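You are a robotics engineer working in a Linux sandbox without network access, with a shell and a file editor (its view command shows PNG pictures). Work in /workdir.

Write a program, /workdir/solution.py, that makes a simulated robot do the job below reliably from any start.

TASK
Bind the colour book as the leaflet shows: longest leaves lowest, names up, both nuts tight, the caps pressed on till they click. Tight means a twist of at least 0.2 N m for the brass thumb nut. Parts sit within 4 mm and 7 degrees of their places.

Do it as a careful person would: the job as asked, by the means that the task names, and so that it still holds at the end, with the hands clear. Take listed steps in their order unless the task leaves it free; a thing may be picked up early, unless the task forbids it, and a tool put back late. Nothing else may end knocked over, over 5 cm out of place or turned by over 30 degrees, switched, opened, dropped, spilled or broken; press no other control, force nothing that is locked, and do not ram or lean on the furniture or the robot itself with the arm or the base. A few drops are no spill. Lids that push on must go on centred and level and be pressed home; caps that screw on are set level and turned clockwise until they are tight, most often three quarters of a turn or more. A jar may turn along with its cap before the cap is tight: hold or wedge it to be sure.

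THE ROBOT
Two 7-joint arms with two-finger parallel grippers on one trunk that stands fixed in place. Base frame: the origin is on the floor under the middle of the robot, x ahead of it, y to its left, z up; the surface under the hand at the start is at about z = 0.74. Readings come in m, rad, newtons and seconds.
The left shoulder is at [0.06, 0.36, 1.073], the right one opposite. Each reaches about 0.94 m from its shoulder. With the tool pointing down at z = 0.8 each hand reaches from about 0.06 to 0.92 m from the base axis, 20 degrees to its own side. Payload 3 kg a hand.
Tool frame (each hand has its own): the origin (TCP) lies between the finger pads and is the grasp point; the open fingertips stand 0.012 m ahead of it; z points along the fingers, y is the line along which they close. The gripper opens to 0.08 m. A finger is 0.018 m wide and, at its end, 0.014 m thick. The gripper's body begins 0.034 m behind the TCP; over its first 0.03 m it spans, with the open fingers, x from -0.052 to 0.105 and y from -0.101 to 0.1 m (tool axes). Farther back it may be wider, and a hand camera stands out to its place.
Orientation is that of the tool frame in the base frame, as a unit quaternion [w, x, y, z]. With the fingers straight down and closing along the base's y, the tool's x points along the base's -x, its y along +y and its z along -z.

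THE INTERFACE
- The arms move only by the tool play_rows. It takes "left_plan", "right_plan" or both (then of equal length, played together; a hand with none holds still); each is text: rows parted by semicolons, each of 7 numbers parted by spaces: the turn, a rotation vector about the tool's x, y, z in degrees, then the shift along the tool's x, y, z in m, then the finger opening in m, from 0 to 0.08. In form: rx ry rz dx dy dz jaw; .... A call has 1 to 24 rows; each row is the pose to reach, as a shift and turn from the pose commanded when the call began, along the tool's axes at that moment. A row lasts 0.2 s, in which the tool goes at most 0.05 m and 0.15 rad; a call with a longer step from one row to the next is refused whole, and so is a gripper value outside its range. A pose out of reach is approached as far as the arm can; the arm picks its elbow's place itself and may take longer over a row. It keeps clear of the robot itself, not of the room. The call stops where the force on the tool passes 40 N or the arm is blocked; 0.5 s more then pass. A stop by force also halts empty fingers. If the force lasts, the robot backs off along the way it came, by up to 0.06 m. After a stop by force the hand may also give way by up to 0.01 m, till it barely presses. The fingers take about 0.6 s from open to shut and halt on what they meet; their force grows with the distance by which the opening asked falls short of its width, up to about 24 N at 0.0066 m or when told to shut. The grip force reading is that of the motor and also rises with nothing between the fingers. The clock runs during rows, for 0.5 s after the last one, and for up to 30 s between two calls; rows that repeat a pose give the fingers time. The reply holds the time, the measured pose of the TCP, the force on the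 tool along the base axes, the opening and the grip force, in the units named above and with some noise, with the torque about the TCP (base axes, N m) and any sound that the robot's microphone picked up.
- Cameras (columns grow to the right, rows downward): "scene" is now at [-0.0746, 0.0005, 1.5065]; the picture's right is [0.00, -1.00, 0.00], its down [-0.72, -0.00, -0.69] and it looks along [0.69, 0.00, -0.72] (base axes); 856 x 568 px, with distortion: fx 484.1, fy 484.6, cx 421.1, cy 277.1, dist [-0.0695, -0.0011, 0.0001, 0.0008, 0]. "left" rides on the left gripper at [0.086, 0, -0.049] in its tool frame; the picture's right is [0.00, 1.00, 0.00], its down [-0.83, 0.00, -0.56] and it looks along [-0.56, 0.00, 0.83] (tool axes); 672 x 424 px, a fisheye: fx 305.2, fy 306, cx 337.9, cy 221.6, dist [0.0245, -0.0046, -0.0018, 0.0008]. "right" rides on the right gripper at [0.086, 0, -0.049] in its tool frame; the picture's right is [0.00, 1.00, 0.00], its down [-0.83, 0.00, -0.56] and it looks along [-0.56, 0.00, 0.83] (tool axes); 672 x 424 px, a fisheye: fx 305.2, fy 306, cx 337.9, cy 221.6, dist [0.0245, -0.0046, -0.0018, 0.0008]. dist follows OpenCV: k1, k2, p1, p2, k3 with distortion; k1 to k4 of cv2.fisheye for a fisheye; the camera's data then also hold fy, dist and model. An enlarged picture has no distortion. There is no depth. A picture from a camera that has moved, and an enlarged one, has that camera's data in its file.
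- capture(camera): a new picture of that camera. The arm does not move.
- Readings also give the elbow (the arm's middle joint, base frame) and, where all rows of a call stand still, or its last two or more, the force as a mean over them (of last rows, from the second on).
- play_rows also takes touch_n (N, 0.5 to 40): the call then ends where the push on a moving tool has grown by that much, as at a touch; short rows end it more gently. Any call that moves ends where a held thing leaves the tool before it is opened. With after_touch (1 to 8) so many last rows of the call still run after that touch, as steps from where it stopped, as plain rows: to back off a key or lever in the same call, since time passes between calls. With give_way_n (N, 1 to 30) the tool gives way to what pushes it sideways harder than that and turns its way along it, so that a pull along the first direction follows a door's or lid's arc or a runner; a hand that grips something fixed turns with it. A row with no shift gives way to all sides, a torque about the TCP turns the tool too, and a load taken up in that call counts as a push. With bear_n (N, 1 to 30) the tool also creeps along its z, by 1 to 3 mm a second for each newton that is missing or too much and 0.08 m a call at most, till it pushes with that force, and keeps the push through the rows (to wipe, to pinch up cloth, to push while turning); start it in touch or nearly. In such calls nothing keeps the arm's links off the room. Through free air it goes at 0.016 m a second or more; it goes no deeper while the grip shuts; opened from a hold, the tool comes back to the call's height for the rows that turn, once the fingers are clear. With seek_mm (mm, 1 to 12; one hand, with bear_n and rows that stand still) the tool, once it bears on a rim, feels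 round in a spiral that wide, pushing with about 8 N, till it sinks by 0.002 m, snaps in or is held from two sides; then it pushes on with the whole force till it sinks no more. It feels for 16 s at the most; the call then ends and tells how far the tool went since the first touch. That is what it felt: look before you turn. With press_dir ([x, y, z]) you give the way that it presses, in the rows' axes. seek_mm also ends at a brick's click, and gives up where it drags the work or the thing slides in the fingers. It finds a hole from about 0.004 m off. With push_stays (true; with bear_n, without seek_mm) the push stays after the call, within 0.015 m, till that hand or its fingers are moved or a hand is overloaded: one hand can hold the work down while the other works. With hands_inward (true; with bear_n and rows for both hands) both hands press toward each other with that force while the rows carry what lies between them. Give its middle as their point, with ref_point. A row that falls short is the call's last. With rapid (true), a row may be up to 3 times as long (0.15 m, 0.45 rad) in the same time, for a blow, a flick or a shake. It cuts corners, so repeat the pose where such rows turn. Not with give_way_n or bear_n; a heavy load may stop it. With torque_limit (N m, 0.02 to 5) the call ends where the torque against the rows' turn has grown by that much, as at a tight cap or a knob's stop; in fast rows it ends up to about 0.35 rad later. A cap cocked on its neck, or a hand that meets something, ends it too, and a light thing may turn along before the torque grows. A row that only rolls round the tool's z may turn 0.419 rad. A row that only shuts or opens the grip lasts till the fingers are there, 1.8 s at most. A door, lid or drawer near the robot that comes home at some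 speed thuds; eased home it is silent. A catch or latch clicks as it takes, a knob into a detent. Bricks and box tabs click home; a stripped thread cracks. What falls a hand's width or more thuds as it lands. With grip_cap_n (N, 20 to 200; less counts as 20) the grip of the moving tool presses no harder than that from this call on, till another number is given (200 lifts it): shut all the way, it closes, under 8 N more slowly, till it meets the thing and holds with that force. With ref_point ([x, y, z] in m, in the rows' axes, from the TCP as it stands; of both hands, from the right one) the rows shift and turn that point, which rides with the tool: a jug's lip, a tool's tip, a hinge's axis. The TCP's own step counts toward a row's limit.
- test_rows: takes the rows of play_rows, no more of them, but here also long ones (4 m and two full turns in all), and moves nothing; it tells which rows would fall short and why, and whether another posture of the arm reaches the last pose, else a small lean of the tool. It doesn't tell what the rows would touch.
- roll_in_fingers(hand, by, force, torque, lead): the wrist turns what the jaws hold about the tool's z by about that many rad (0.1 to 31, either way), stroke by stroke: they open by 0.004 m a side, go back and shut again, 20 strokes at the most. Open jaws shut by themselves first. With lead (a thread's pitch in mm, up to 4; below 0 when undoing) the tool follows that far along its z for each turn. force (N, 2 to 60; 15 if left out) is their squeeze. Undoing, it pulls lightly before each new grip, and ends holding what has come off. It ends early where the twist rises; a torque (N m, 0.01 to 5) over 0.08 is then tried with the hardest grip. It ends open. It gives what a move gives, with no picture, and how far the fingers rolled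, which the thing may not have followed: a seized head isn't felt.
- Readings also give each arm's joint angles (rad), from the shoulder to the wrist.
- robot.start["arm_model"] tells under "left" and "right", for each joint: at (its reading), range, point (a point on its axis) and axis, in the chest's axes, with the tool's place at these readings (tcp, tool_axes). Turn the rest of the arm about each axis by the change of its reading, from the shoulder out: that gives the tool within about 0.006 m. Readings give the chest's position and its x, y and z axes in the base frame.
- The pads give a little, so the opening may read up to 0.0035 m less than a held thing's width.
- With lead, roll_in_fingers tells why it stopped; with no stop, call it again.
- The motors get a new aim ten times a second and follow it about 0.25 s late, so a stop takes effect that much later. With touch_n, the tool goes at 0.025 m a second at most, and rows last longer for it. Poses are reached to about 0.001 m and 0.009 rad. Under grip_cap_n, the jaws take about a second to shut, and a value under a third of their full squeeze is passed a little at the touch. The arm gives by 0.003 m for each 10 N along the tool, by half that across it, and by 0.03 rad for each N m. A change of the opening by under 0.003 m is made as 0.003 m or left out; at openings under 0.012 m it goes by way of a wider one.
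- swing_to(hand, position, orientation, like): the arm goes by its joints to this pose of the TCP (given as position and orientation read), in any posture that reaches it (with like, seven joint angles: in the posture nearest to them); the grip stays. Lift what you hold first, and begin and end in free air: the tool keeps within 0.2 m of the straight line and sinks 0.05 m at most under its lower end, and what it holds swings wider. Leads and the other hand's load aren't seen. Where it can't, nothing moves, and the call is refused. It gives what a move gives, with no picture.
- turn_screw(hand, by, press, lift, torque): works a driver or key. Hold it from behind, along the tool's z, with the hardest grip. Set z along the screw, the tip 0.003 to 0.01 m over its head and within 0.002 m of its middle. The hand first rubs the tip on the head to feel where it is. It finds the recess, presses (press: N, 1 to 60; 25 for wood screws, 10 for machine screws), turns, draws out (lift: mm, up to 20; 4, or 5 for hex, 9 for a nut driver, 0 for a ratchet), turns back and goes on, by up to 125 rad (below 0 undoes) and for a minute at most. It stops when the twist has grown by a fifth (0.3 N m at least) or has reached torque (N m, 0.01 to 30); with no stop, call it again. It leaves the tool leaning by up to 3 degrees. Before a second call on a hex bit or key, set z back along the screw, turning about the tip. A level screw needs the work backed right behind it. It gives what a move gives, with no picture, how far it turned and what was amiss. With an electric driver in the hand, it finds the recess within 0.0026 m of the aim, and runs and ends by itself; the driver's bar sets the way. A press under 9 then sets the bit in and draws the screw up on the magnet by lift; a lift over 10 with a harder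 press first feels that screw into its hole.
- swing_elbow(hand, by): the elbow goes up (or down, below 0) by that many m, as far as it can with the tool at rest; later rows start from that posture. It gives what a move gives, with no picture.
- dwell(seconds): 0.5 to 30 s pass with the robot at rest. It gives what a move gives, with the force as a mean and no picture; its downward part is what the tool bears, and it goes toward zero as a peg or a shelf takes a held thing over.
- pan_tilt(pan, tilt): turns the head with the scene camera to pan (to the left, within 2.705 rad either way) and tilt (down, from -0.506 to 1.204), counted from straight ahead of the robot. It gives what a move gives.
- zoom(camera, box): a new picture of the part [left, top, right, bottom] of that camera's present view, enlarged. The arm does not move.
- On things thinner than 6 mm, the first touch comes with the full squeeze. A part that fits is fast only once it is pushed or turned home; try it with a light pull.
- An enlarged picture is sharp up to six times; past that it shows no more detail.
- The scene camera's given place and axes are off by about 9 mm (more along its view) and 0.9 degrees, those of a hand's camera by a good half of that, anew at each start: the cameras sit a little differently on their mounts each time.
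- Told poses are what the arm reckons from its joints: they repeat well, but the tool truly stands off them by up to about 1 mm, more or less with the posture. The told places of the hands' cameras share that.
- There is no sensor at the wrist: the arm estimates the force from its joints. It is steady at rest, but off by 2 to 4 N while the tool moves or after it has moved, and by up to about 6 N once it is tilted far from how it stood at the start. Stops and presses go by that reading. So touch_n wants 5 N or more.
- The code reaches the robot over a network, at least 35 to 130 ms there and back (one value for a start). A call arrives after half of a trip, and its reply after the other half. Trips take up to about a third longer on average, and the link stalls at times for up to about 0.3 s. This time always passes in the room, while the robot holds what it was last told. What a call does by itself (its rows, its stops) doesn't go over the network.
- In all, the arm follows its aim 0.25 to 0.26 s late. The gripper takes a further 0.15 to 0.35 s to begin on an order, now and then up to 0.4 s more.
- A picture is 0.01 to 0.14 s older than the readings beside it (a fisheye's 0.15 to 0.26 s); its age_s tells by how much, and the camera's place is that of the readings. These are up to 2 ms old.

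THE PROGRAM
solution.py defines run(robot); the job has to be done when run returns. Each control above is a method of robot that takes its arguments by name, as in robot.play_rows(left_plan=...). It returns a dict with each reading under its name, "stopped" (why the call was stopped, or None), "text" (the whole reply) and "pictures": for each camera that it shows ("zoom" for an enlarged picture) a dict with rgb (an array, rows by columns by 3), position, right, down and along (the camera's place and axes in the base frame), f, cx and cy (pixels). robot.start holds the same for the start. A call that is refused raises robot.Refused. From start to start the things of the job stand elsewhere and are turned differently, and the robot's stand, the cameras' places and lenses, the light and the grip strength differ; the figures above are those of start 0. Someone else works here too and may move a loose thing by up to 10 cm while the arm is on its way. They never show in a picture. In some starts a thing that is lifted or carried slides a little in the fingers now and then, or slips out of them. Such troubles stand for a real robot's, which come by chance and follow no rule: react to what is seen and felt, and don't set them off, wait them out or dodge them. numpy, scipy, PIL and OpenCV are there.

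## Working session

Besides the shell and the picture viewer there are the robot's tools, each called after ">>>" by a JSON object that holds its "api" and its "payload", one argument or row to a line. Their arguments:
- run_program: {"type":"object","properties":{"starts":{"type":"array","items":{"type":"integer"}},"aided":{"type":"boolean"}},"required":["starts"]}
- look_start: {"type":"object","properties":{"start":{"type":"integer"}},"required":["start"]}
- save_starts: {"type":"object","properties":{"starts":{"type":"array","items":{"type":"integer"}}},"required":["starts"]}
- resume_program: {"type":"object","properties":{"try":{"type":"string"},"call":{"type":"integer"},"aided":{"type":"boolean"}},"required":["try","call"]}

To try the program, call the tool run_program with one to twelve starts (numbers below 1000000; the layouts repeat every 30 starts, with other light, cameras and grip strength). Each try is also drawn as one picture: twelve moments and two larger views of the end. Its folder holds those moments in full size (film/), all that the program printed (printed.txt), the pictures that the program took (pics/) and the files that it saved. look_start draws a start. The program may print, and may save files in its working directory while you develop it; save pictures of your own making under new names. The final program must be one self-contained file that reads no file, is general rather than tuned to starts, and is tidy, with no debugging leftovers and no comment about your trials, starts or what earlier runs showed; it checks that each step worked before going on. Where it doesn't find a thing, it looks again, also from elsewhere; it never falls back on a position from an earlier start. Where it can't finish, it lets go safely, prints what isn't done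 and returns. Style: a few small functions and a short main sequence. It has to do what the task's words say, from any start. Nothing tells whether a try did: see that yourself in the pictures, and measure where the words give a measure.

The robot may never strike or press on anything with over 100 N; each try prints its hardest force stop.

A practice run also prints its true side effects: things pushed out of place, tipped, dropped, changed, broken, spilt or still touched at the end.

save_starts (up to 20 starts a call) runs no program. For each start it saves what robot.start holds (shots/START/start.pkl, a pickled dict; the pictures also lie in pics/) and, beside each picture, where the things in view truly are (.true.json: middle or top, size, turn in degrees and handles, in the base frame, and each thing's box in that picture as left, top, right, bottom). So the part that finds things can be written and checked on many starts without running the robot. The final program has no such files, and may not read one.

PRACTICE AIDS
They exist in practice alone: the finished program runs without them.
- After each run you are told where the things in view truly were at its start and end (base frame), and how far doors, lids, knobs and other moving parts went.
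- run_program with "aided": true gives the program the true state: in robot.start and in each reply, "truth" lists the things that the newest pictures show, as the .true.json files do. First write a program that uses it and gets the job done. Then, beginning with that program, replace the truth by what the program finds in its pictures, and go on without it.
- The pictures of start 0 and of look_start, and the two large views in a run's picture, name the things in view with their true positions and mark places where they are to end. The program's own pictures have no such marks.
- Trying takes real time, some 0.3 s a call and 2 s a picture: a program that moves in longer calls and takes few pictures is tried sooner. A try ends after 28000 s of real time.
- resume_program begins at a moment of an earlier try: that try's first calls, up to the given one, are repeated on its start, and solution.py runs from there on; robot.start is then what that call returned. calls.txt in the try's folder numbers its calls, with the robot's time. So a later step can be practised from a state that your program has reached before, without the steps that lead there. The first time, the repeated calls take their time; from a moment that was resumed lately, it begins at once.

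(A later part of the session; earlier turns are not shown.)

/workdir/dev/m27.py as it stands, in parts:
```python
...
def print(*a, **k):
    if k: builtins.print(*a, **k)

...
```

>>> {"api": "run_program", "payload": {
  "starts": [21,25,51,55,62,54,57,50,108,64,53,59]
}}

```text
start 21: the program ran to its end; ended at 1936 s after 1156 calls; force stops 0; side effects: none; picture: runs/073_start21/film.png
truly, at the start (base frame, m): clay shade leaf middle [0.846, 0.372, 0.759], turned -90.0 degrees; sage shade leaf middle [0.703, 0.372, 0.759], turned -90.0 degrees; pine shade leaf middle [0.831, 0.298, 0.759], turned -90.0 degrees; mist shade leaf middle [0.688, 0.298, 0.759], turned -90.0 degrees; peach shade leaf middle [0.869, 0.224, 0.759], turned -90.0 degrees; brick shade leaf middle [0.726, 0.224, 0.759], turned -90.0 degrees; moss shade leaf middle [0.854, 0.15, 0.759], turned -90.0 degrees; amber shade leaf middle [0.711, 0.15, 0.759], turned -90.0 degrees; willow shade leaf middle [0.868, -0.11, 0.759], turned -90.0 degrees; ivy shade leaf middle [0.725, -0.11, 0.759], turned -90.0 degrees; rust shade leaf middle [0.831, -0.184, 0.759], turned -90.0 degrees; shell shade leaf middle [0.688, -0.184, 0.759], turned -90.0 degrees; fern shade leaf middle [0.846, -0.258, 0.759], turned -90.0 degrees; apricot shade leaf middle [0.703, -0.258, 0.759], turned -90.0 degrees; clamp bar middle [0.638, 0.02, 0.76], turned -90.0 degrees; brass thumb nut middle [0.845, -0.43, 0.747], turned 4.0 degrees
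truly, at the end (base frame, m): clay shade leaf middle [0.782, -0.016, 0.773], turned -90.0 degrees; sage shade leaf middle [0.797, 0.056, 0.783], turned -90.0 degrees; pine shade leaf middle [0.768, 0.056, 0.763], turned -89.0 degrees; mist shade leaf middle [0.812, 0.056, 0.793], turned -89.0 degrees; peach shade leaf middle [0.804, -0.017, 0.788], turned -89.0 degrees; brick shade leaf middle [0.775, -0.016, 0.768], turned -90.0 degrees; moss shade leaf middle [0.79, 0.055, 0.778], turned -89.0 degrees; amber shade leaf middle [0.789, -0.016, 0.778], turned -90.0 degrees; willow shade leaf middle [0.805, 0.055, 0.788], turned -89.0 degrees; ivy shade leaf middle [0.775, 0.056, 0.768], turned -89.0 degrees; rust shade leaf middle [0.768, -0.016, 0.763], turned -90.0 degrees; shell shade leaf middle [0.812, -0.017, 0.793], turned -88.0 degrees; fern shade leaf middle [0.783, 0.056, 0.773], turned -90.0 degrees; apricot shade leaf middle [0.797, -0.017, 0.783], turned -89.0 degrees; clamp bar middle [0.831, 0.02, 0.799], turned -90.0 degrees; brass thumb nut middle [0.831, -0.027, 0.81], turned -22.0 degrees
Trouble: the left hand does not get to [0.832 0.02  0.833].
Trouble: a nut is no longer where it was.
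The book is bound.

start 25: the program ran to its end; ended at 1749 s after 1083 calls; force stops 0; side effects: none; picture: runs/073_start25/film.png
truly, at the start (base frame, m): clay shade leaf middle [0.846, 0.372, 0.759], turned -90.0 degrees; sage shade leaf middle [0.703, 0.372, 0.759], turned -90.0 degrees; pine shade leaf middle [0.831, 0.298, 0.759], turned -90.0 degrees; mist shade leaf middle [0.688, 0.298, 0.759], turned -90.0 degrees; peach shade leaf middle [0.869, 0.224, 0.759], turned -90.0 degrees; brick shade leaf middle [0.726, 0.224, 0.759], turned -90.0 degrees; moss shade leaf middle [0.854, 0.15, 0.759], turned -90.0 degrees; amber shade leaf middle [0.711, 0.15, 0.759], turned -90.0 degrees; willow shade leaf middle [0.868, -0.11, 0.759], turned -90.0 degrees; ivy shade leaf middle [0.725, -0.11, 0.759], turned -90.0 degrees; rust shade leaf middle [0.831, -0.184, 0.759], turned -90.0 degrees; shell shade leaf middle [0.688, -0.184, 0.759], turned -90.0 degrees; fern shade leaf middle [0.846, -0.258, 0.759], turned -90.0 degrees; apricot shade leaf middle [0.703, -0.258, 0.759], turned -90.0 degrees; clamp bar middle [0.638, 0.02, 0.76], turned -90.0 degrees; brass thumb nut middle [0.607, -0.256, 0.756], turned -56.0 degrees
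truly, at the end (base frame, m): clay shade leaf middle [0.783, -0.02, 0.773], turned -90.0 degrees; sage shade leaf middle [0.798, 0.051, 0.783], turned -89.0 degrees; pine shade leaf middle [0.769, 0.052, 0.763], turned -90.0 degrees; mist shade leaf middle [0.813, 0.051, 0.793], turned -89.0 degrees; peach shade leaf middle [0.805, -0.021, 0.788], turned -89.0 degrees; brick shade leaf middle [0.775, -0.02, 0.768], turned -90.0 degrees; moss shade leaf middle [0.791, 0.051, 0.778], turned -89.0 degrees; amber shade leaf middle [0.789, -0.021, 0.778], turned -90.0 degrees; willow shade leaf middle [0.806, 0.051, 0.788], turned -89.0 degrees; ivy shade leaf middle [0.776, 0.052, 0.768], turned -90.0 degrees; rust shade leaf middle [0.768, -0.02, 0.763], turned -91.0 degrees; shell shade leaf middle [0.812, -0.021, 0.793], turned -88.0 degrees; fern shade leaf middle [0.784, 0.051, 0.773], turned -90.0 degrees; apricot shade leaf middle [0.797, -0.021, 0.783], turned -89.0 degrees; clamp bar middle [0.832, 0.016, 0.799], turned -91.0 degrees; brass thumb nut middle [0.831, -0.032, 0.81], turned -51.0 degrees
The book is bound.

start 51: the program ran to its end; ended at 1818 s after 1126 calls; force stops 0; side effects: none; picture: runs/073_start51/film.png
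truly, at the start (base frame, m): clay shade leaf middle [0.846, 0.372, 0.759], turned -90.0 degrees; sage shade leaf middle [0.703, 0.372, 0.759], turned -90.0 degrees; pine shade leaf middle [0.831, 0.298, 0.759], turned -90.0 degrees; mist shade leaf middle [0.688, 0.298, 0.759], turned -90.0 degrees; peach shade leaf middle [0.869, 0.224, 0.759], turned -90.0 degrees; brick shade leaf middle [0.726, 0.224, 0.759], turned -90.0 degrees; moss shade leaf middle [0.854, 0.15, 0.759], turned -90.0 degrees; amber shade leaf middle [0.711, 0.15, 0.759], turned -90.0 degrees; willow shade leaf middle [0.868, -0.11, 0.759], turned -90.0 degrees; ivy shade leaf middle [0.725, -0.11, 0.759], turned -90.0 degrees; rust shade leaf middle [0.831, -0.184, 0.759], turned -90.0 degrees; shell shade leaf middle [0.688, -0.184, 0.759], turned -90.0 degrees; fern shade leaf middle [0.846, -0.258, 0.759], turned -90.0 degrees; apricot shade leaf middle [0.703, -0.258, 0.759], turned -90.0 degrees; clamp bar middle [0.638, 0.02, 0.76], turned -90.0 degrees; brass thumb nut middle [0.845, -0.43, 0.747], turned 4.0 degrees
truly, at the end (base frame, m): clay shade leaf middle [0.784, -0.018, 0.773], turned -91.0 degrees; sage shade leaf middle [0.799, 0.053, 0.783], turned -89.0 degrees; pine shade leaf middle [0.77, 0.053, 0.763], turned -90.0 degrees; mist shade leaf middle [0.814, 0.053, 0.793], turned -89.0 degrees; peach shade leaf middle [0.806, -0.02, 0.788], turned -88.0 degrees; brick shade leaf middle [0.776, -0.018, 0.768], turned -91.0 degrees; moss shade leaf middle [0.793, 0.053, 0.778], turned -89.0 degrees; amber shade leaf middle [0.791, -0.019, 0.778], turned -90.0 degrees; willow shade leaf middle [0.807, 0.053, 0.788], turned -89.0 degrees; ivy shade leaf middle [0.777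, 0.053, 0.768], turned -90.0 degrees; rust shade leaf middle [0.768, -0.018, 0.763], turned -91.0 degrees; shell shade leaf middle [0.814, -0.02, 0.793], turned -88.0 degrees; fern shade leaf middle [0.785, 0.053, 0.773], turned -90.0 degrees; apricot shade leaf middle [0.798, -0.019, 0.783], turned -90.0 degrees; clamp bar middle [0.832, 0.017, 0.799], turned -91.0 degrees; brass thumb nut middle [0.834, 0.066, 0.81], turned 29.0 degrees
Trouble: a nut is no longer where it was.
The book is bound.

start 55: the program ran to its end; ended at 1835 s after 1128 calls; force stops 0; side effects: none; picture: runs/073_start55/film.png
truly, at the start (base frame, m): clay shade leaf middle [0.846, 0.372, 0.759], turned -90.0 degrees; sage shade leaf middle [0.703, 0.372, 0.759], turned -90.0 degrees; pine shade leaf middle [0.831, 0.298, 0.759], turned -90.0 degrees; mist shade leaf middle [0.688, 0.298, 0.759], turned -90.0 degrees; peach shade leaf middle [0.869, 0.224, 0.759], turned -90.0 degrees; brick shade leaf middle [0.726, 0.224, 0.759], turned -90.0 degrees; moss shade leaf middle [0.854, 0.15, 0.759], turned -90.0 degrees; amber shade leaf middle [0.711, 0.15, 0.759], turned -90.0 degrees; willow shade leaf middle [0.868, -0.11, 0.759], turned -90.0 degrees; ivy shade leaf middle [0.725, -0.11, 0.759], turned -90.0 degrees; rust shade leaf middle [0.831, -0.184, 0.759], turned -90.0 degrees; shell shade leaf middle [0.688, -0.184, 0.759], turned -90.0 degrees; fern shade leaf middle [0.846, -0.258, 0.759], turned -90.0 degrees; apricot shade leaf middle [0.703, -0.258, 0.759], turned -90.0 degrees; clamp bar middle [0.638, 0.02, 0.76], turned -90.0 degrees; brass thumb nut middle [0.607, -0.256, 0.756], turned -56.0 degrees
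truly, at the end (base frame, m): clay shade leaf middle [0.783, -0.019, 0.773], turned -91.0 degrees; sage shade leaf middle [0.799, 0.052, 0.783], turned -90.0 degrees; pine shade leaf middle [0.769, 0.052, 0.763], turned -90.0 degrees; mist shade leaf middle [0.813, 0.052, 0.793], turned -90.0 degrees; peach shade leaf middle [0.805, -0.021, 0.788], turned -89.0 degrees; brick shade leaf middle [0.776, -0.019, 0.768], turned -91.0 degrees; moss shade leaf middle [0.792, 0.052, 0.778], turned -90.0 degrees; amber shade leaf middle [0.79, -0.02, 0.778], turned -90.0 degrees; willow shade leaf middle [0.806, 0.052, 0.788], turned -89.0 degrees; ivy shade leaf middle [0.777, 0.052, 0.768], turned -90.0 degrees; rust shade leaf middle [0.768, -0.019, 0.763], turned -91.0 degrees; shell shade leaf middle [0.813, -0.021, 0.793], turned -89.0 degrees; fern shade leaf middle [0.784, 0.052, 0.773], turned -90.0 degrees; apricot shade leaf middle [0.798, -0.02, 0.783], turned -90.0 degrees; clamp bar middle [0.833, 0.016, 0.799], turned -91.0 degrees; brass thumb nut middle [0.832, -0.031, 0.81], turned -78.0 degrees
Trouble: a nut is no longer where it was.
The book is bound.

start 62: the program ran to its end; ended at 1772 s after 1116 calls; force stops 0; side effects: none; picture: runs/073_start62/film.png
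truly, at the start (base frame, m): clay shade leaf middle [0.846, 0.422, 0.759], turned -90.0 degrees; sage shade leaf middle [0.703, 0.422, 0.759], turned -90.0 degrees; pine shade leaf middle [0.831, 0.348, 0.759], turned -90.0 degrees; mist shade leaf middle [0.688, 0.348, 0.759], turned -90.0 degrees; peach shade leaf middle [0.869, 0.274, 0.759], turned -90.0 degrees; brick shade leaf middle [0.726, 0.274, 0.759], turned -90.0 degrees; moss shade leaf middle [0.854, 0.2, 0.759], turned -90.0 degrees; amber shade leaf middle [0.711, 0.2, 0.759], turned -90.0 degrees; willow shade leaf middle [0.868, -0.06, 0.759], turned -90.0 degrees; ivy shade leaf middle [0.725, -0.06, 0.759], turned -90.0 degrees; rust shade leaf middle [0.831, -0.134, 0.759], turned -90.0 degrees; shell shade leaf middle [0.688, -0.134, 0.759], turned -90.0 degrees; fern shade leaf middle [0.846, -0.208, 0.759], turned -90.0 degrees; apricot shade leaf middle [0.703, -0.208, 0.759], turned -90.0 degrees; clamp bar middle [0.638, 0.07, 0.76], turned -90.0 degrees; brass thumb nut middle [0.86, -0.339, 0.751], turned 54.0 degrees
truly, at the end (base frame, m): clay shade leaf middle [0.783, 0.031, 0.773], turned -91.0 degrees; sage shade leaf middle [0.799, 0.103, 0.783], turned -90.0 degrees; pine shade leaf middle [0.77, 0.104, 0.763], turned -91.0 degrees; mist shade leaf middle [0.814, 0.103, 0.793], turned -90.0 degrees; peach shade leaf middle [0.805, 0.03, 0.788], turned -90.0 degrees; brick shade leaf middle [0.776, 0.031, 0.768], turned -91.0 degrees; moss shade leaf middle [0.792, 0.103, 0.778], turned -90.0 degrees; amber shade leaf middle [0.791, 0.031, 0.778], turned -91.0 degrees; willow shade leaf middle [0.807, 0.103, 0.788], turned -90.0 degrees; ivy shade leaf middle [0.777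, 0.103, 0.768], turned -91.0 degrees; rust shade leaf middle [0.768, 0.032, 0.763], turned -91.0 degrees; shell shade leaf middle [0.812, 0.03, 0.793], turned -90.0 degrees; fern shade leaf middle [0.784, 0.103, 0.773], turned -91.0 degrees; apricot shade leaf middle [0.798, 0.031, 0.783], turned -90.0 degrees; clamp bar middle [0.832, 0.066, 0.799], turned -91.0 degrees; brass thumb nut middle [0.833, 0.115, 0.81], turned -119.0 degrees
The book is bound.

start 54: the program ran to its end; ended at 1638 s after 1051 calls; force stops 0; side effects: none; picture: runs/073_start54/film.png
truly, at the start (base frame, m): clay shade leaf middle [0.796, 0.272, 0.759], turned -90.0 degrees; sage shade leaf middle [0.653, 0.272, 0.759], turned -90.0 degrees; pine shade leaf middle [0.781, 0.198, 0.759], turned -90.0 degrees; mist shade leaf middle [0.638, 0.198, 0.759], turned -90.0 degrees; peach shade leaf middle [0.819, 0.124, 0.759], turned -90.0 degrees; brick shade leaf middle [0.675, 0.124, 0.759], turned -90.0 degrees; moss shade leaf middle [0.804, 0.05, 0.759], turned -90.0 degrees; amber shade leaf middle [0.661, 0.05, 0.759], turned -90.0 degrees; willow shade leaf middle [0.819, -0.21, 0.759], turned -90.0 degrees; ivy shade leaf middle [0.675, -0.21, 0.759], turned -90.0 degrees; rust shade leaf middle [0.781, -0.284, 0.759], turned -90.0 degrees; shell shade leaf middle [0.638, -0.284, 0.759], turned -90.0 degrees; fern shade leaf middle [0.796, -0.358, 0.759], turned -90.0 degrees; apricot shade leaf middle [0.653, -0.358, 0.759], turned -90.0 degrees; clamp bar middle [0.588, -0.08, 0.76], turned -90.0 degrees; brass thumb nut middle [0.566, -0.447, 0.756], turned 100.0 degrees
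truly, at the end (base frame, m): clay shade leaf middle [0.734, -0.116, 0.773], turned -90.0 degrees; sage shade leaf middle [0.749, -0.044, 0.783], turned -89.0 degrees; pine shade leaf middle [0.72, -0.044, 0.763], turned -90.0 degrees; mist shade leaf middle [0.764, -0.044, 0.793], turned -88.0 degrees; peach shade leaf middle [0.756, -0.117, 0.788], turned -88.0 degrees; brick shade leaf middle [0.727, -0.116, 0.768], turned -90.0 degrees; moss shade leaf middle [0.742, -0.045, 0.778], turned -89.0 degrees; amber shade leaf middle [0.741, -0.116, 0.778], turned -90.0 degrees; willow shade leaf middle [0.757, -0.045, 0.788], turned -88.0 degrees; ivy shade leaf middle [0.727, -0.045, 0.768], turned -89.0 degrees; rust shade leaf middle [0.719, -0.116, 0.763], turned -90.0 degrees; shell shade leaf middle [0.763, -0.116, 0.793], turned -89.0 degrees; fern shade leaf middle [0.734, -0.044, 0.773], turned -89.0 degrees; apricot shade leaf middle [0.748, -0.116, 0.783], turned -89.0 degrees; clamp bar middle [0.783, -0.08, 0.799], turned -91.0 degrees; brass thumb nut middle [0.783, -0.127, 0.81], turned 110.0 degrees
Trouble: a cap is not to be gripped.
The book is bound.

start 57: the program ran to its end; ended at 1484 s after 963 calls; force stops 0; side effects: none; picture: runs/073_start57/film.png
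truly, at the start (base frame, m): clay shade leaf middle [0.796, 0.322, 0.759], turned -90.0 degrees; sage shade leaf middle [0.653, 0.322, 0.759], turned -90.0 degrees; pine shade leaf middle [0.781, 0.248, 0.759], turned -90.0 degrees; mist shade leaf middle [0.638, 0.248, 0.759], turned -90.0 degrees; peach shade leaf middle [0.819, 0.174, 0.759], turned -90.0 degrees; brick shade leaf middle [0.676, 0.174, 0.759], turned -90.0 degrees; moss shade leaf middle [0.804, 0.1, 0.759], turned -90.0 degrees; amber shade leaf middle [0.661, 0.1, 0.759], turned -90.0 degrees; willow shade leaf middle [0.819, -0.16, 0.759], turned -90.0 degrees; ivy shade leaf middle [0.676, -0.16, 0.759], turned -90.0 degrees; rust shade leaf middle [0.781, -0.234, 0.759], turned -90.0 degrees; shell shade leaf middle [0.638, -0.234, 0.759], turned -90.0 degrees; fern shade leaf middle [0.796, -0.308, 0.759], turned -90.0 degrees; apricot shade leaf middle [0.653, -0.308, 0.759], turned -90.0 degrees; clamp bar middle [0.588, -0.03, 0.76], turned -90.0 degrees; brass thumb nut middle [0.852, -0.368, 0.756], turned -112.0 degrees
truly, at the end (base frame, m): clay shade leaf middle [0.734, -0.067, 0.773], turned -90.0 degrees; sage shade leaf middle [0.748, 0.005, 0.783], turned -90.0 degrees; pine shade leaf middle [0.718, 0.005, 0.763], turned -90.0 degrees; mist shade leaf middle [0.763, 0.005, 0.793], turned -89.0 degrees; peach shade leaf middle [0.755, -0.067, 0.788], turned -90.0 degrees; brick shade leaf middle [0.726, -0.067, 0.768], turned -90.0 degrees; moss shade leaf middle [0.741, 0.005, 0.778], turned -89.0 degrees; amber shade leaf middle [0.741, -0.067, 0.778], turned -90.0 degrees; willow shade leaf middle [0.756, 0.005, 0.788], turned -89.0 degrees; ivy shade leaf middle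 [0.726, 0.005, 0.768], turned -90.0 degrees; rust shade leaf middle [0.718, -0.067, 0.763], turned -90.0 degrees; shell shade leaf middle [0.763, -0.067, 0.793], turned -90.0 degrees; fern shade leaf middle [0.734, 0.005, 0.773], turned -90.0 degrees; apricot shade leaf middle [0.748, -0.067, 0.783], turned -90.0 degrees; clamp bar middle [0.783, -0.03, 0.799], turned -90.0 degrees; brass thumb nut middle [0.782, -0.078, 0.81], turned -85.0 degrees
The book is bound.

start 50: the program ran to its end; ended at 1590 s after 993 calls; force stops 0; side effects: none; picture: runs/073_start50/film.png
truly, at the start (base frame, m): clay shade leaf middle [0.796, 0.322, 0.759], turned -90.0 degrees; sage shade leaf middle [0.653, 0.322, 0.759], turned -90.0 degrees; pine shade leaf middle [0.781, 0.248, 0.759], turned -90.0 degrees; mist shade leaf middle [0.638, 0.248, 0.759], turned -90.0 degrees; peach shade leaf middle [0.819, 0.174, 0.759], turned -90.0 degrees; brick shade leaf middle [0.676, 0.174, 0.759], turned -90.0 degrees; moss shade leaf middle [0.804, 0.1, 0.759], turned -90.0 degrees; amber shade leaf middle [0.661, 0.1, 0.759], turned -90.0 degrees; willow shade leaf middle [0.818, -0.16, 0.759], turned -90.0 degrees; ivy shade leaf middle [0.675, -0.16, 0.759], turned -90.0 degrees; rust shade leaf middle [0.781, -0.234, 0.759], turned -90.0 degrees; shell shade leaf middle [0.638, -0.234, 0.759], turned -90.0 degrees; fern shade leaf middle [0.796, -0.308, 0.759], turned -90.0 degrees; apricot shade leaf middle [0.653, -0.308, 0.759], turned -90.0 degrees; clamp bar middle [0.588, -0.03, 0.76], turned -90.0 degrees; brass thumb nut middle [0.908, -0.271, 0.747], turned 58.0 degrees
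truly, at the end (base frame, m): clay shade leaf middle [0.732, -0.067, 0.773], turned -90.0 degrees; sage shade leaf middle [0.747, 0.005, 0.783], turned -90.0 degrees; pine shade leaf middle [0.718, 0.005, 0.763], turned -90.0 degrees; mist shade leaf middle [0.762, 0.005, 0.793], turned -90.0 degrees; peach shade leaf middle [0.754, -0.067, 0.788], turned -90.0 degrees; brick shade leaf middle [0.725, -0.067, 0.768], turned -90.0 degrees; moss shade leaf middle [0.74, 0.005, 0.778], turned -90.0 degrees; amber shade leaf middle [0.74, -0.067, 0.778], turned -90.0 degrees; willow shade leaf middle [0.755, 0.005, 0.788], turned -90.0 degrees; ivy shade leaf middle [0.725, 0.005, 0.768], turned -90.0 degrees; rust shade leaf middle [0.717, -0.066, 0.763], turned -90.0 degrees; shell shade leaf middle [0.762, -0.067, 0.793], turned -90.0 degrees; fern shade leaf middle [0.733, 0.005, 0.773], turned -90.0 degrees; apricot shade leaf middle [0.747, -0.067, 0.783], turned -90.0 degrees; clamp bar middle [0.781, -0.031, 0.799], turned -90.0 degrees; brass thumb nut middle [0.781, 0.017, 0.81], turned 35.0 degrees
The book is bound.

start 108: the program ran to its end; ended at 1594 s after 1041 calls; force stops 0; side effects: none; picture: runs/073_start108/film.png
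truly, at the start (base frame, m): clay shade leaf middle [0.796, 0.472, 0.759], turned -90.0 degrees; sage shade leaf middle [0.653, 0.472, 0.759], turned -90.0 degrees; pine shade leaf middle [0.781, 0.398, 0.759], turned -90.0 degrees; mist shade leaf middle [0.638, 0.398, 0.759], turned -90.0 degrees; peach shade leaf middle [0.819, 0.324, 0.759], turned -90.0 degrees; brick shade leaf middle [0.676, 0.324, 0.759], turned -90.0 degrees; moss shade leaf middle [0.804, 0.25, 0.759], turned -90.0 degrees; amber shade leaf middle [0.661, 0.25, 0.759], turned -90.0 degrees; willow shade leaf middle [0.818, -0.01, 0.759], turned -90.0 degrees; ivy shade leaf middle [0.675, -0.01, 0.759], turned -90.0 degrees; rust shade leaf middle [0.781, -0.084, 0.759], turned -90.0 degrees; shell shade leaf middle [0.638, -0.084, 0.759], turned -90.0 degrees; fern shade leaf middle [0.796, -0.158, 0.759], turned -90.0 degrees; apricot shade leaf middle [0.653, -0.158, 0.759], turned -90.0 degrees; clamp bar middle [0.588, 0.12, 0.76], turned -90.0 degrees; brass thumb nut middle [0.541, -0.267, 0.75], turned -107.0 degrees
truly, at the end (base frame, m): clay shade leaf middle [0.733, 0.083, 0.773], turned -91.0 degrees; sage shade leaf middle [0.749, 0.154, 0.783], turned -91.0 degrees; pine shade leaf middle [0.719, 0.154, 0.763], turned -91.0 degrees; mist shade leaf middle [0.764, 0.154, 0.793], turned -91.0 degrees; peach shade leaf middle [0.755, 0.081, 0.788], turned -91.0 degrees; brick shade leaf middle [0.725, 0.082, 0.768], turned -91.0 degrees; moss shade leaf middle [0.742, 0.154, 0.778], turned -91.0 degrees; amber shade leaf middle [0.74, 0.083, 0.778], turned -91.0 degrees; willow shade leaf middle [0.757, 0.154, 0.788], turned -91.0 degrees; ivy shade leaf middle [0.727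, 0.154, 0.768], turned -91.0 degrees; rust shade leaf middle [0.718, 0.083, 0.763], turned -91.0 degrees; shell shade leaf middle [0.762, 0.081, 0.793], turned -91.0 degrees; fern shade leaf middle [0.734, 0.154, 0.773], turned -91.0 degrees; apricot shade leaf middle [0.748, 0.082, 0.783], turned -91.0 degrees; clamp bar middle [0.782, 0.117, 0.799], turned -92.0 degrees; brass thumb nut middle [0.783, 0.166, 0.81], turned 163.0 degrees
The book is bound.

start 64: the program ran to its end; ended at 1658 s after 1046 calls; force stops 0; side effects: none; picture: runs/073_start64/film.png
truly, at the start (base frame, m): clay shade leaf middle [0.796, 0.272, 0.759], turned -90.0 degrees; sage shade leaf middle [0.653, 0.272, 0.759], turned -90.0 degrees; pine shade leaf middle [0.781, 0.198, 0.759], turned -90.0 degrees; mist shade leaf middle [0.638, 0.198, 0.759], turned -90.0 degrees; peach shade leaf middle [0.819, 0.124, 0.759], turned -90.0 degrees; brick shade leaf middle [0.676, 0.124, 0.759], turned -90.0 degrees; moss shade leaf middle [0.804, 0.05, 0.759], turned -90.0 degrees; amber shade leaf middle [0.661, 0.05, 0.759], turned -90.0 degrees; willow shade leaf middle [0.818, -0.21, 0.759], turned -90.0 degrees; ivy shade leaf middle [0.675, -0.21, 0.759], turned -90.0 degrees; rust shade leaf middle [0.781, -0.284, 0.759], turned -90.0 degrees; shell shade leaf middle [0.638, -0.284, 0.759], turned -90.0 degrees; fern shade leaf middle [0.796, -0.358, 0.759], turned -90.0 degrees; apricot shade leaf middle [0.653, -0.358, 0.759], turned -90.0 degrees; clamp bar middle [0.588, -0.08, 0.76], turned -90.0 degrees; brass thumb nut middle [0.78, -0.435, 0.756], turned 30.0 degrees
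truly, at the end (base frame, m): clay shade leaf middle [0.733, -0.116, 0.773], turned -89.0 degrees; sage shade leaf middle [0.748, -0.044, 0.783], turned -89.0 degrees; pine shade leaf middle [0.718, -0.044, 0.763], turned -89.0 degrees; mist shade leaf middle [0.762, -0.044, 0.793], turned -88.0 degrees; peach shade leaf middle [0.755, -0.117, 0.788], turned -87.0 degrees; brick shade leaf middle [0.726, -0.116, 0.768], turned -90.0 degrees; moss shade leaf middle [0.74, -0.045, 0.778], turned -88.0 degrees; amber shade leaf middle [0.741, -0.116, 0.778], turned -89.0 degrees; willow shade leaf middle [0.755, -0.044, 0.788], turned -88.0 degrees; ivy shade leaf middle [0.725, -0.044, 0.768], turned -89.0 degrees; rust shade leaf middle [0.718, -0.115, 0.763], turned -89.0 degrees; shell shade leaf middle [0.763, -0.117, 0.793], turned -86.0 degrees; fern shade leaf middle [0.733, -0.044, 0.773], turned -89.0 degrees; apricot shade leaf middle [0.748, -0.116, 0.783], turned -88.0 degrees; clamp bar middle [0.782, -0.079, 0.799], turned -89.0 degrees; brass thumb nut middle [0.782, -0.127, 0.81], turned 128.0 degrees
The book is bound.

start 53: the program ran to its end; ended at 1686 s after 1042 calls; force stops 0; side effects: none; picture: runs/073_start53/film.png
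truly, at the start (base frame, m): clay shade leaf middle [0.796, 0.372, 0.759], turned -90.0 degrees; sage shade leaf middle [0.653, 0.372, 0.759], turned -90.0 degrees; pine shade leaf middle [0.781, 0.298, 0.759], turned -90.0 degrees; mist shade leaf middle [0.638, 0.298, 0.759], turned -90.0 degrees; peach shade leaf middle [0.819, 0.224, 0.759], turned -90.0 degrees; brick shade leaf middle [0.676, 0.224, 0.759], turned -90.0 degrees; moss shade leaf middle [0.804, 0.15, 0.759], turned -90.0 degrees; amber shade leaf middle [0.661, 0.15, 0.759], turned -90.0 degrees; willow shade leaf middle [0.818, -0.11, 0.759], turned -90.0 degrees; ivy shade leaf middle [0.675, -0.11, 0.759], turned -90.0 degrees; rust shade leaf middle [0.781, -0.184, 0.759], turned -90.0 degrees; shell shade leaf middle [0.638, -0.184, 0.759], turned -90.0 degrees; fern shade leaf middle [0.796, -0.258, 0.759], turned -90.0 degrees; apricot shade leaf middle [0.653, -0.258, 0.759], turned -90.0 degrees; clamp bar middle [0.588, 0.02, 0.76], turned -90.0 degrees; brass thumb nut middle [0.898, -0.32, 0.751], turned -105.0 degrees
truly, at the end (base frame, m): clay shade leaf middle [0.733, -0.017, 0.773], turned -90.0 degrees; sage shade leaf middle [0.748, 0.055, 0.783], turned -90.0 degrees; pine shade leaf middle [0.718, 0.055, 0.763], turned -89.0 degrees; mist shade leaf middle [0.763, 0.056, 0.793], turned -89.0 degrees; peach shade leaf middle [0.755, -0.017, 0.788], turned -89.0 degrees; brick shade leaf middle [0.726, -0.016, 0.768], turned -90.0 degrees; moss shade leaf middle [0.741, 0.055, 0.778], turned -89.0 degrees; amber shade leaf middle [0.741, -0.016, 0.778], turned -90.0 degrees; willow shade leaf middle [0.755, 0.056, 0.788], turned -89.0 degrees; ivy shade leaf middle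 [0.726, 0.056, 0.768], turned -90.0 degrees; rust shade leaf middle [0.719, -0.016, 0.763], turned -90.0 degrees; shell shade leaf middle [0.763, -0.017, 0.793], turned -88.0 degrees; fern shade leaf middle [0.733, 0.055, 0.773], turned -89.0 degrees; apricot shade leaf middle [0.748, -0.017, 0.783], turned -90.0 degrees; clamp bar middle [0.782, 0.02, 0.799], turned -90.0 degrees; brass thumb nut middle [0.782, 0.068, 0.81], turned -83.0 degrees
Trouble: a part slipped out of the fingers.
The book is bound.

start 59: the program ran to its end; ended at 1780 s after 1085 calls; force stops 0; side effects: none; picture: runs/073_start59/film.png
truly, at the start (base frame, m): clay shade leaf middle [0.796, 0.372, 0.759], turned -90.0 degrees; sage shade leaf middle [0.653, 0.372, 0.759], turned -90.0 degrees; pine shade leaf middle [0.781, 0.298, 0.759], turned -90.0 degrees; mist shade leaf middle [0.638, 0.298, 0.759], turned -90.0 degrees; peach shade leaf middle [0.819, 0.224, 0.759], turned -90.0 degrees; brick shade leaf middle [0.675, 0.224, 0.759], turned -90.0 degrees; moss shade leaf middle [0.804, 0.15, 0.759], turned -90.0 degrees; amber shade leaf middle [0.661, 0.15, 0.759], turned -90.0 degrees; willow shade leaf middle [0.819, -0.11, 0.759], turned -90.0 degrees; ivy shade leaf middle [0.675, -0.11, 0.759], turned -90.0 degrees; rust shade leaf middle [0.781, -0.184, 0.759], turned -90.0 degrees; shell shade leaf middle [0.638, -0.184, 0.759], turned -90.0 degrees; fern shade leaf middle [0.796, -0.258, 0.759], turned -90.0 degrees; apricot shade leaf middle [0.653, -0.258, 0.759], turned -90.0 degrees; clamp bar middle [0.588, 0.02, 0.76], turned -90.0 degrees; brass thumb nut middle [0.899, -0.25, 0.751], turned -149.0 degrees
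truly, at the end (base frame, m): clay shade leaf middle [0.733, -0.017, 0.773], turned -90.0 degrees; sage shade leaf middle [0.748, 0.055, 0.783], turned -89.0 degrees; pine shade leaf middle [0.718, 0.054, 0.763], turned -90.0 degrees; mist shade leaf middle [0.763, 0.055, 0.793], turned -89.0 degrees; peach shade leaf middle [0.755, -0.018, 0.788], turned -89.0 degrees; brick shade leaf middle [0.725, -0.018, 0.768], turned -90.0 degrees; moss shade leaf middle [0.741, 0.055, 0.778], turned -90.0 degrees; amber shade leaf middle [0.741, -0.018, 0.778], turned -90.0 degrees; willow shade leaf middle [0.755, 0.055, 0.788], turned -90.0 degrees; ivy shade leaf middle [0.725, 0.055, 0.768], turned -90.0 degrees; rust shade leaf middle [0.718, -0.017, 0.763], turned -90.0 degrees; shell shade leaf middle [0.762, -0.018, 0.793], turned -89.0 degrees; fern shade leaf middle [0.733, 0.055, 0.773], turned -90.0 degrees; apricot shade leaf middle [0.748, -0.017, 0.783], turned -90.0 degrees; clamp bar middle [0.781, 0.018, 0.799], turned -90.0 degrees; brass thumb nut middle [0.782, 0.067, 0.81], turned -136.0 degrees
Trouble: a part slipped out of the fingers.
The book is bound.
```

```bash
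cd /workdir; ls -d runs/047* runs/035* runs/049*; python3 - <<'E'
from PIL import Image
ims=[]
for r in ('035_start4','047_start2'):
    im=Image.open(f'/workdir/runs/{r}/film.png'); print(im.size)
    ims.append(im.crop((0,600,1280,1000)))
o=Image.new('RGB',(1280,800)); o.paste(ims[0],(0,0)); o.paste(ims[1],(0,400)); o.save('/tmp/m.png')
E
n=$(grep -a -n TROUBLE runs/073_start21/log.txt | head -1 | cut -d: -f1); sed -n "$((n-22)),$((n+45))p" runs/073_start21/log.txt | cut -c1-215
```

```text
runs/035_start4
runs/047_start2
runs/049_start2
(1280, 1000)
(1280, 1000)
contrast 0.77
fit_board [0.8324 0.0208 0.761 ] -0.2 96 0.86
    l 4 err [-1.8  2.   0.2] 0.4 -0.3 at [0.8305 0.0225 0.8338] 270 33 0.2 f [ 0.3  3.6 -1.9] w 0.0235 27.0 j [0.3 1.4 0.1 0.5 0.5 1.1 1.7] 574.4   
   SHORT ['left hand out of reach, approached as far as the arm can: row 1 (row 1: the arm is stretched; short by 0.003 m and 0.0 rad)']
    l 4 err [-1.6  1.5 -0.1] 0.4 -0.4 at [0.8307 0.022  0.8335] 270 33 0.3 f [-0.2  2.1 -1.7] w 0.0235 26.7 j [0.3 1.4 0.1 0.5 0.5 1.1 1.7] 575.2  out of reach 
    l 4 err [-2.6  0.5 -0.4] -0.1 0.3 at [0.8297 0.021  0.8332] 270 34 0.3 f [-0.4  1.6 -1.3] w 0.0235 26.0 j [0.3 1.4 0.2 0.5 0.4 1.1 1.7] 577.0   
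   SHORT ['left hand out of reach, approached as far as the arm can: row 1 (row 1: the arm is stretched; short by 0.003 m and 0.0 rad)']
    l 6 err [-2.6  0.5  8.5] -0.1 0.3 at [0.8297 0.021  0.8331] 270 34 0.3 f [-0.4  1.6 -1.3] w 0.0235 26.9 j [0.3 1.4 0.2 0.5 0.4 1.1 1.7] 577.9 {'touch_n': 15} out of reach 
  shot 81
   in hand [ 0.387  -1.8592 -0.1876  0.3522  0.2946 -0.0268] [0.96 0.94 1.   1.   1.   0.72]
    l 4 err [-1.6  1.4 -0. ] -0.1 -0.2 at [0.8307 0.0219 0.8396] 270 34 0.2 f [-1.8  0.9 -2.1] w 0.0235 26.9 j [0.3 1.4 0.2 0.5 0.4 1.1 1.7] 579.7   
    l 4 err [ 0.6 -0.3  0.2] 0.1 -0.2 at [0.8047 0.02   0.8378] 270 34 -1.6 f [ 0.5  1.7 -1.4] w 0.0235 26.5 j [0.3 1.2 0.1 0.9 0.6 1.  1.6] 581.1   
  shot 82
   in hand [ 0.1233 -0.1034 -0.0095 -0.4362 -0.1834  0.2803] [1.   0.86 1.   1.   1.   0.75]
contrast 0.8
fit_board [0.8322 0.0206 0.7606] -0.1 96 0.94
   SHORT ['left hand out of reach, approached as far as the arm can: row 2 (row 2: the arm is stretched; short by 0.005 m and 0.0 rad)']
    l 4 err [-7.5  0.9  1.5] -0.1 -0.1 at [0.8248 0.0211 0.8345] 270 34 -1.9 f [-0.2  1.9 -2.7] w 0.0235 26.3 j [0.3 1.4 0.1 0.4 0.5 1.2 1.7] 583.4  out of reach 
   SHORT ['left hand out of reach, approached as far as the arm can: row 1 (row 1: the arm is stretched; short by 0.004 m and 0.0 rad)']
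    l 4 err [-7.4  0.7  1.5] 0.2 -0.2 at [0.8249 0.0209 0.8345] 270 34 -1.9 f [-1.   2.6 -3.5] w 0.0235 27.6 j [0.2 1.4 0.3 0.5 0.4 1.1 1.7] 584.3  out of reach 
   SHORT ['left hand out of reach, approached as far as the arm can: row 1 (row 1: the arm is stretched; short by 0.003 m and 0.0 rad)']
    l 4 err [-6.6  1.3  1.3] -0.1 -0.3 at [0.8257 0.0215 0.8343] 270 34 -1.8 f [-1.7  2.5 -2.3] w 0.0235 27.4 j [0.2 1.4 0.3 0.4 0.3 1.2 1.7] 585.2  out of reach 
TROUBLE the left hand does not get to [0.832 0.02  0.833]
    l 4 err [ 0.1  0.4 -0.9] -0.0 0.1 at [0.8258 0.0219 0.8691] 270 34 -1.8 f [-0.6  2.7 -2.1] w 0.0235 27.3 j [0.2 1.3 0.3 0.6 0.4 1.1 1.7] 586.6   
    l 8 err [-0.4 -0.1  0. ] 0.2 0.2 at [0.638  0.0204 0.87  ] 270 33 -0.2 f [-0.4  3.1 -2. ] w 0.0235 27.4 j [0.1 0.6 0.4 1.9 0.6 0.5 1.5] 588.9   
    l 5 err [-0.1 -0.3 -0.4] 0.2 0.2 at [0.6383 0.0202 0.7884] 270 33 -0.2 f [-0.8  2.1 -1.4] w 0.0235 26.7 j [0.1 0.8 0.4 1.8 0.6 0.4 1.4] 590.5   
    l 8 err [ 0.  -0.5  0.1] 0.2 0.2 at [0.6384 0.02   0.7694] 270 33 -0.2 f [-1.9  2.9 -0.7] w 0.0235 27.0 j [0.1 0.8 0.4 1.8 0.6 0.4 1.4] 592.7 {'touch_n': 7}  
    l 2 err [ 0.  -0.5  0.2] 0.2 0.2 at [0.6384 0.02   0.7695] 270 33 -0.2 f [-1.9  3.  -0.2] w 0.0305 0.0 j [0.1 0.8 0.4 1.8 0.6 0.4 1.4] 594.0   
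    l 7 err [-0.1 -0.6  0.3] 0.0 0.0 at [0.6383 0.0194 0.9303] 270 33 -0.2 f [-1.4  0.9 -0.5] w 0.0305 0.0 j [0.1 0.5 0.4 1.9 0.6 0.6 1.5] 596.0   
    l 19 err [ 0.3 -0.7  0.3] 0.1 -0.1 at [0.6295 0.2393 0.9553] 155 21 -0.1 f [ 0.9  0.5 -2.2] w 0.0305 0.1 j [-0.2  0.5  0.4  1.7 -0.3  1.4 -0. ] 600.4   
    l 19 err [ 0.  -0.7 -0.1] -0.1 -0.1 at [0.62   0.4593 0.9799] 40 10 0.1 f [ 0.4  0.4 -1.4] w 0.0305 0.1 j [-0.7  0.1  0.5  2.2 -0.2  0.7 -2.4] 604.9   
   swing from [0.62   0.4593 0.9799] [39.9323  9.9144  0.0619] [-0.651, 0.127, 0.494, 2.218, -0.241, 0.677, -2.431] 606.8 None
PLATE the bar [0.    0.    0.042] [0.8257 0.0215 0.7605]
    l 15 err [ 0.3 -0.1 -0.4] 0.1 0.0 at [0.7911 0.0186 0.8696] 0 28 0.1 f [-0.7  1.3 -1.5] w 0.0305 0.1 j [ 0.4  0.9  0.1  1.4 -0.6  0.5 -2.3] 610.4   
    l 4 err [ 0.1 -0.5  0.5] 0.1 0.0 at [0.7909 0.0182 0.8344] 0 28 0.1 f [-1.5  2.1 -0.4] w 0.0305 0.0 j [ 0.4  1.   0.   1.4 -0.6  0.4 -2.3] 611.9   
  shot 83
contrast 0.85
fit_board [0.832  0.0201 0.7608] 0.05 192 0.95
  shot 84
   seated None [0.71 0.   0.08 0.   0.53 0.34 0.5  0.53]
    l 5 err [-1.   0.7  0. ] 0.0 0.0 at [0.7899 0.0189 0.9047] 0 28 0.1 f [-0.5  0.9 -2.2] w 0.0305 0.1 j [ 0.4  0.8  0.1  1.4 -0.5  0.5 -2.3] 615.2   
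    l 4 err [-0.2  0.2 -0.5] -0.3 0.1 at [0.8125 0.0206 0.9042] 0 22 0.1 f [-0.3  0.9 -0.6] w 0.0799 0.1 j [ 0.3  0.9  0.2  1.2 -0.4  0.7 -2.4] 616.7   
  shot 85
sight [0.8257 0.0215 0.7605] (np.float64(0.99), array([0.6369, 0.0195, 0.763 ]), array([-0.6, -3.6,  0.6])) (np.float64(0.99), array([0.637 , 0.0194, 0.763 ]), array([179.1,   3.5,  -0.8]))
    l 8 err [-0.2  0.1  0. ] 0.1 0.0 at [0.6121 0.0181 0.8534] 0 22 -0.0 f [-0.1  0.5 -0.3] w 0.0799 0.1 j [ 0.5  0.5  0.   2.  -0.7  0.3 -2. ] 635.4   
  shot 86
sight [0.6369 0.0195 0.763 ] (np.float64(0.98), array([0.6378, 0.0193, 0.7634]), array([-0.2, -8. ,  0.5])) (np.float64(0.97), array([0.6377, 0.0194, 0.7632]), array([179.8,   8.1,  -0.4])) (np.float64(0.98), array(
sought the bar [0.6378 0.0194 0.7634] [-0.2 -7.8  0.4] True 0
grip left [ 0.    0.   -0.01] 33 4 -0.0026
    l 21 err [-0.1  0.4  0.1] 0.1 -0.0 at [0.6245 0.0188 0.8473] 135 27 3.8 f [ 1.  -0.1 -3.3] w 0.0305 0.1 j [ 0.7  0.9 -0.2  1.2  0.1  1.5 -0.3] 649.9   
    l 21 err [0.4 0.1 0. ] -0.0 0.2 at [0.6374 0.0189 0.841 ] 270 33 7.8 f [-1.3  1.2 -0.6] w 0.0305 0.0 j [ 0.7  0.6 -0.2  1.9  1.2  0.6  1. ] 654.8   
    l 5 err [-0.1  0.3  0.2] -0.0 0.2 at [0.6369 0.0191 0.7943] 270 33 7.8 f [-2.2  2.2 -1.1] w 0.0305 0.1 j [ 0.7  0.7 -0.2  1.8  1.3  0.5  0.9] 656.4   
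  shot 87
pick 0.132 [0.638  0.0202 0.7627] 0.14009033627718073
    l 4 err [ 0.1  0.1 -0.1] 0.1 0.2 at [0.6373 0.0198 0.7823] 270 33 7.9 f [-2.1  2.6 -0.8] w 0.0305 0.2 j [ 0.7  0.7 -0.2  1.8  1.3  0.5  0.9] 658.0   
    l 4 err [0.1 0.  0.6] 0.1 0.2 at [0.6373 0.0197 0.769 ] 270 33 7.9 f [-1.3  1.7 -1.5] w 0.0305 0.1 j [ 0.6  0.8 -0.2  1.8  1.4  0.5  0.9] 659.6 {'touch_n': 10}  
    l 2 err [ 0.2 -0.2 -0.2] 0.1 0.2 at [0.6374 0.0195 0.7682] 270 33 7.9 f [-1.4  1.7 -1. ] w 0.0238 26.3 j [ 0.6  0.8 -0.2  1.8  1.4  0.5  0.9] 661.0   
skim 0.019 0.684
    l 4 err [ 0.1 -0.3 -0.3] 0.1 0.2 at [0.6373 0.0194 0.7988] 270 33 7.9 f [-1.6  2.7 -2.1] w 0.0238 27.3 j [ 0.7  0.7 -0.2  1.8  1.3  0.6  0.9] 662.5   
    l 5 err [ 0.4 -0.1 -0.2] -0.0 -0.2 at [0.6758 0.0195 0.7989] 270 33 0.2 f [-1.7  2.6 -2.6] w 0.0238 26.7 j [ 0.6  0.8 -0.3  1.6  1.2  0.8  1.2] 664.1   
    l 4 err [ 0.3  0.  -0.2] -0.0 -0.2 at [0.6757 0.0194 0.7989] 270 33 0.2 f [-1.8  2.6 -2.6] w 0.0238 26.4 j [ 0.7  0.8 -0.3  1.6  1.2  0.8  1.2] 665.6   
    l 7 err [-0.2 -0.5  0.1] -0.0 0.1 at [0.8031 0.019  0.838 ] 270 33 3.7 f [-2.3  1.9 -2. ] w 0.0238 26.9 j [ 0.5  1.1 -0.3  1.   1.   1.   1.4] 667.6   
    l 4 err [-0.2 -0.5  0.2] -0.0 0.1 at [0.8031 0.019  0.8381] 270 33 3.7 f [-2.3  1.9 -2. ] w 0.0238 26.9 j [ 0.5  1.1 -0.3  1.   1.   1.   1.4] 669.0   
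  shot 88
   in hand [0.4284 3.0263 0.017  0.3782 0.0451 0.7901] [0.81 0.97 1.   1.   1.   0.78]
contrast 0.77
fit_board [0.8324 0.0208 0.761 ] -0.22 96 0.86
    l 4 err [ 0.1 -0.6  0. ] -0.1 -0.2 at [0.8313 0.0195 0.8332] 270 33 7.2 f [-1.2  1.5 -2.6] w 0.0238 26.5 j [ 0.5  1.2 -0.3  0.8  1.   1.   1.4] 671.2   
```

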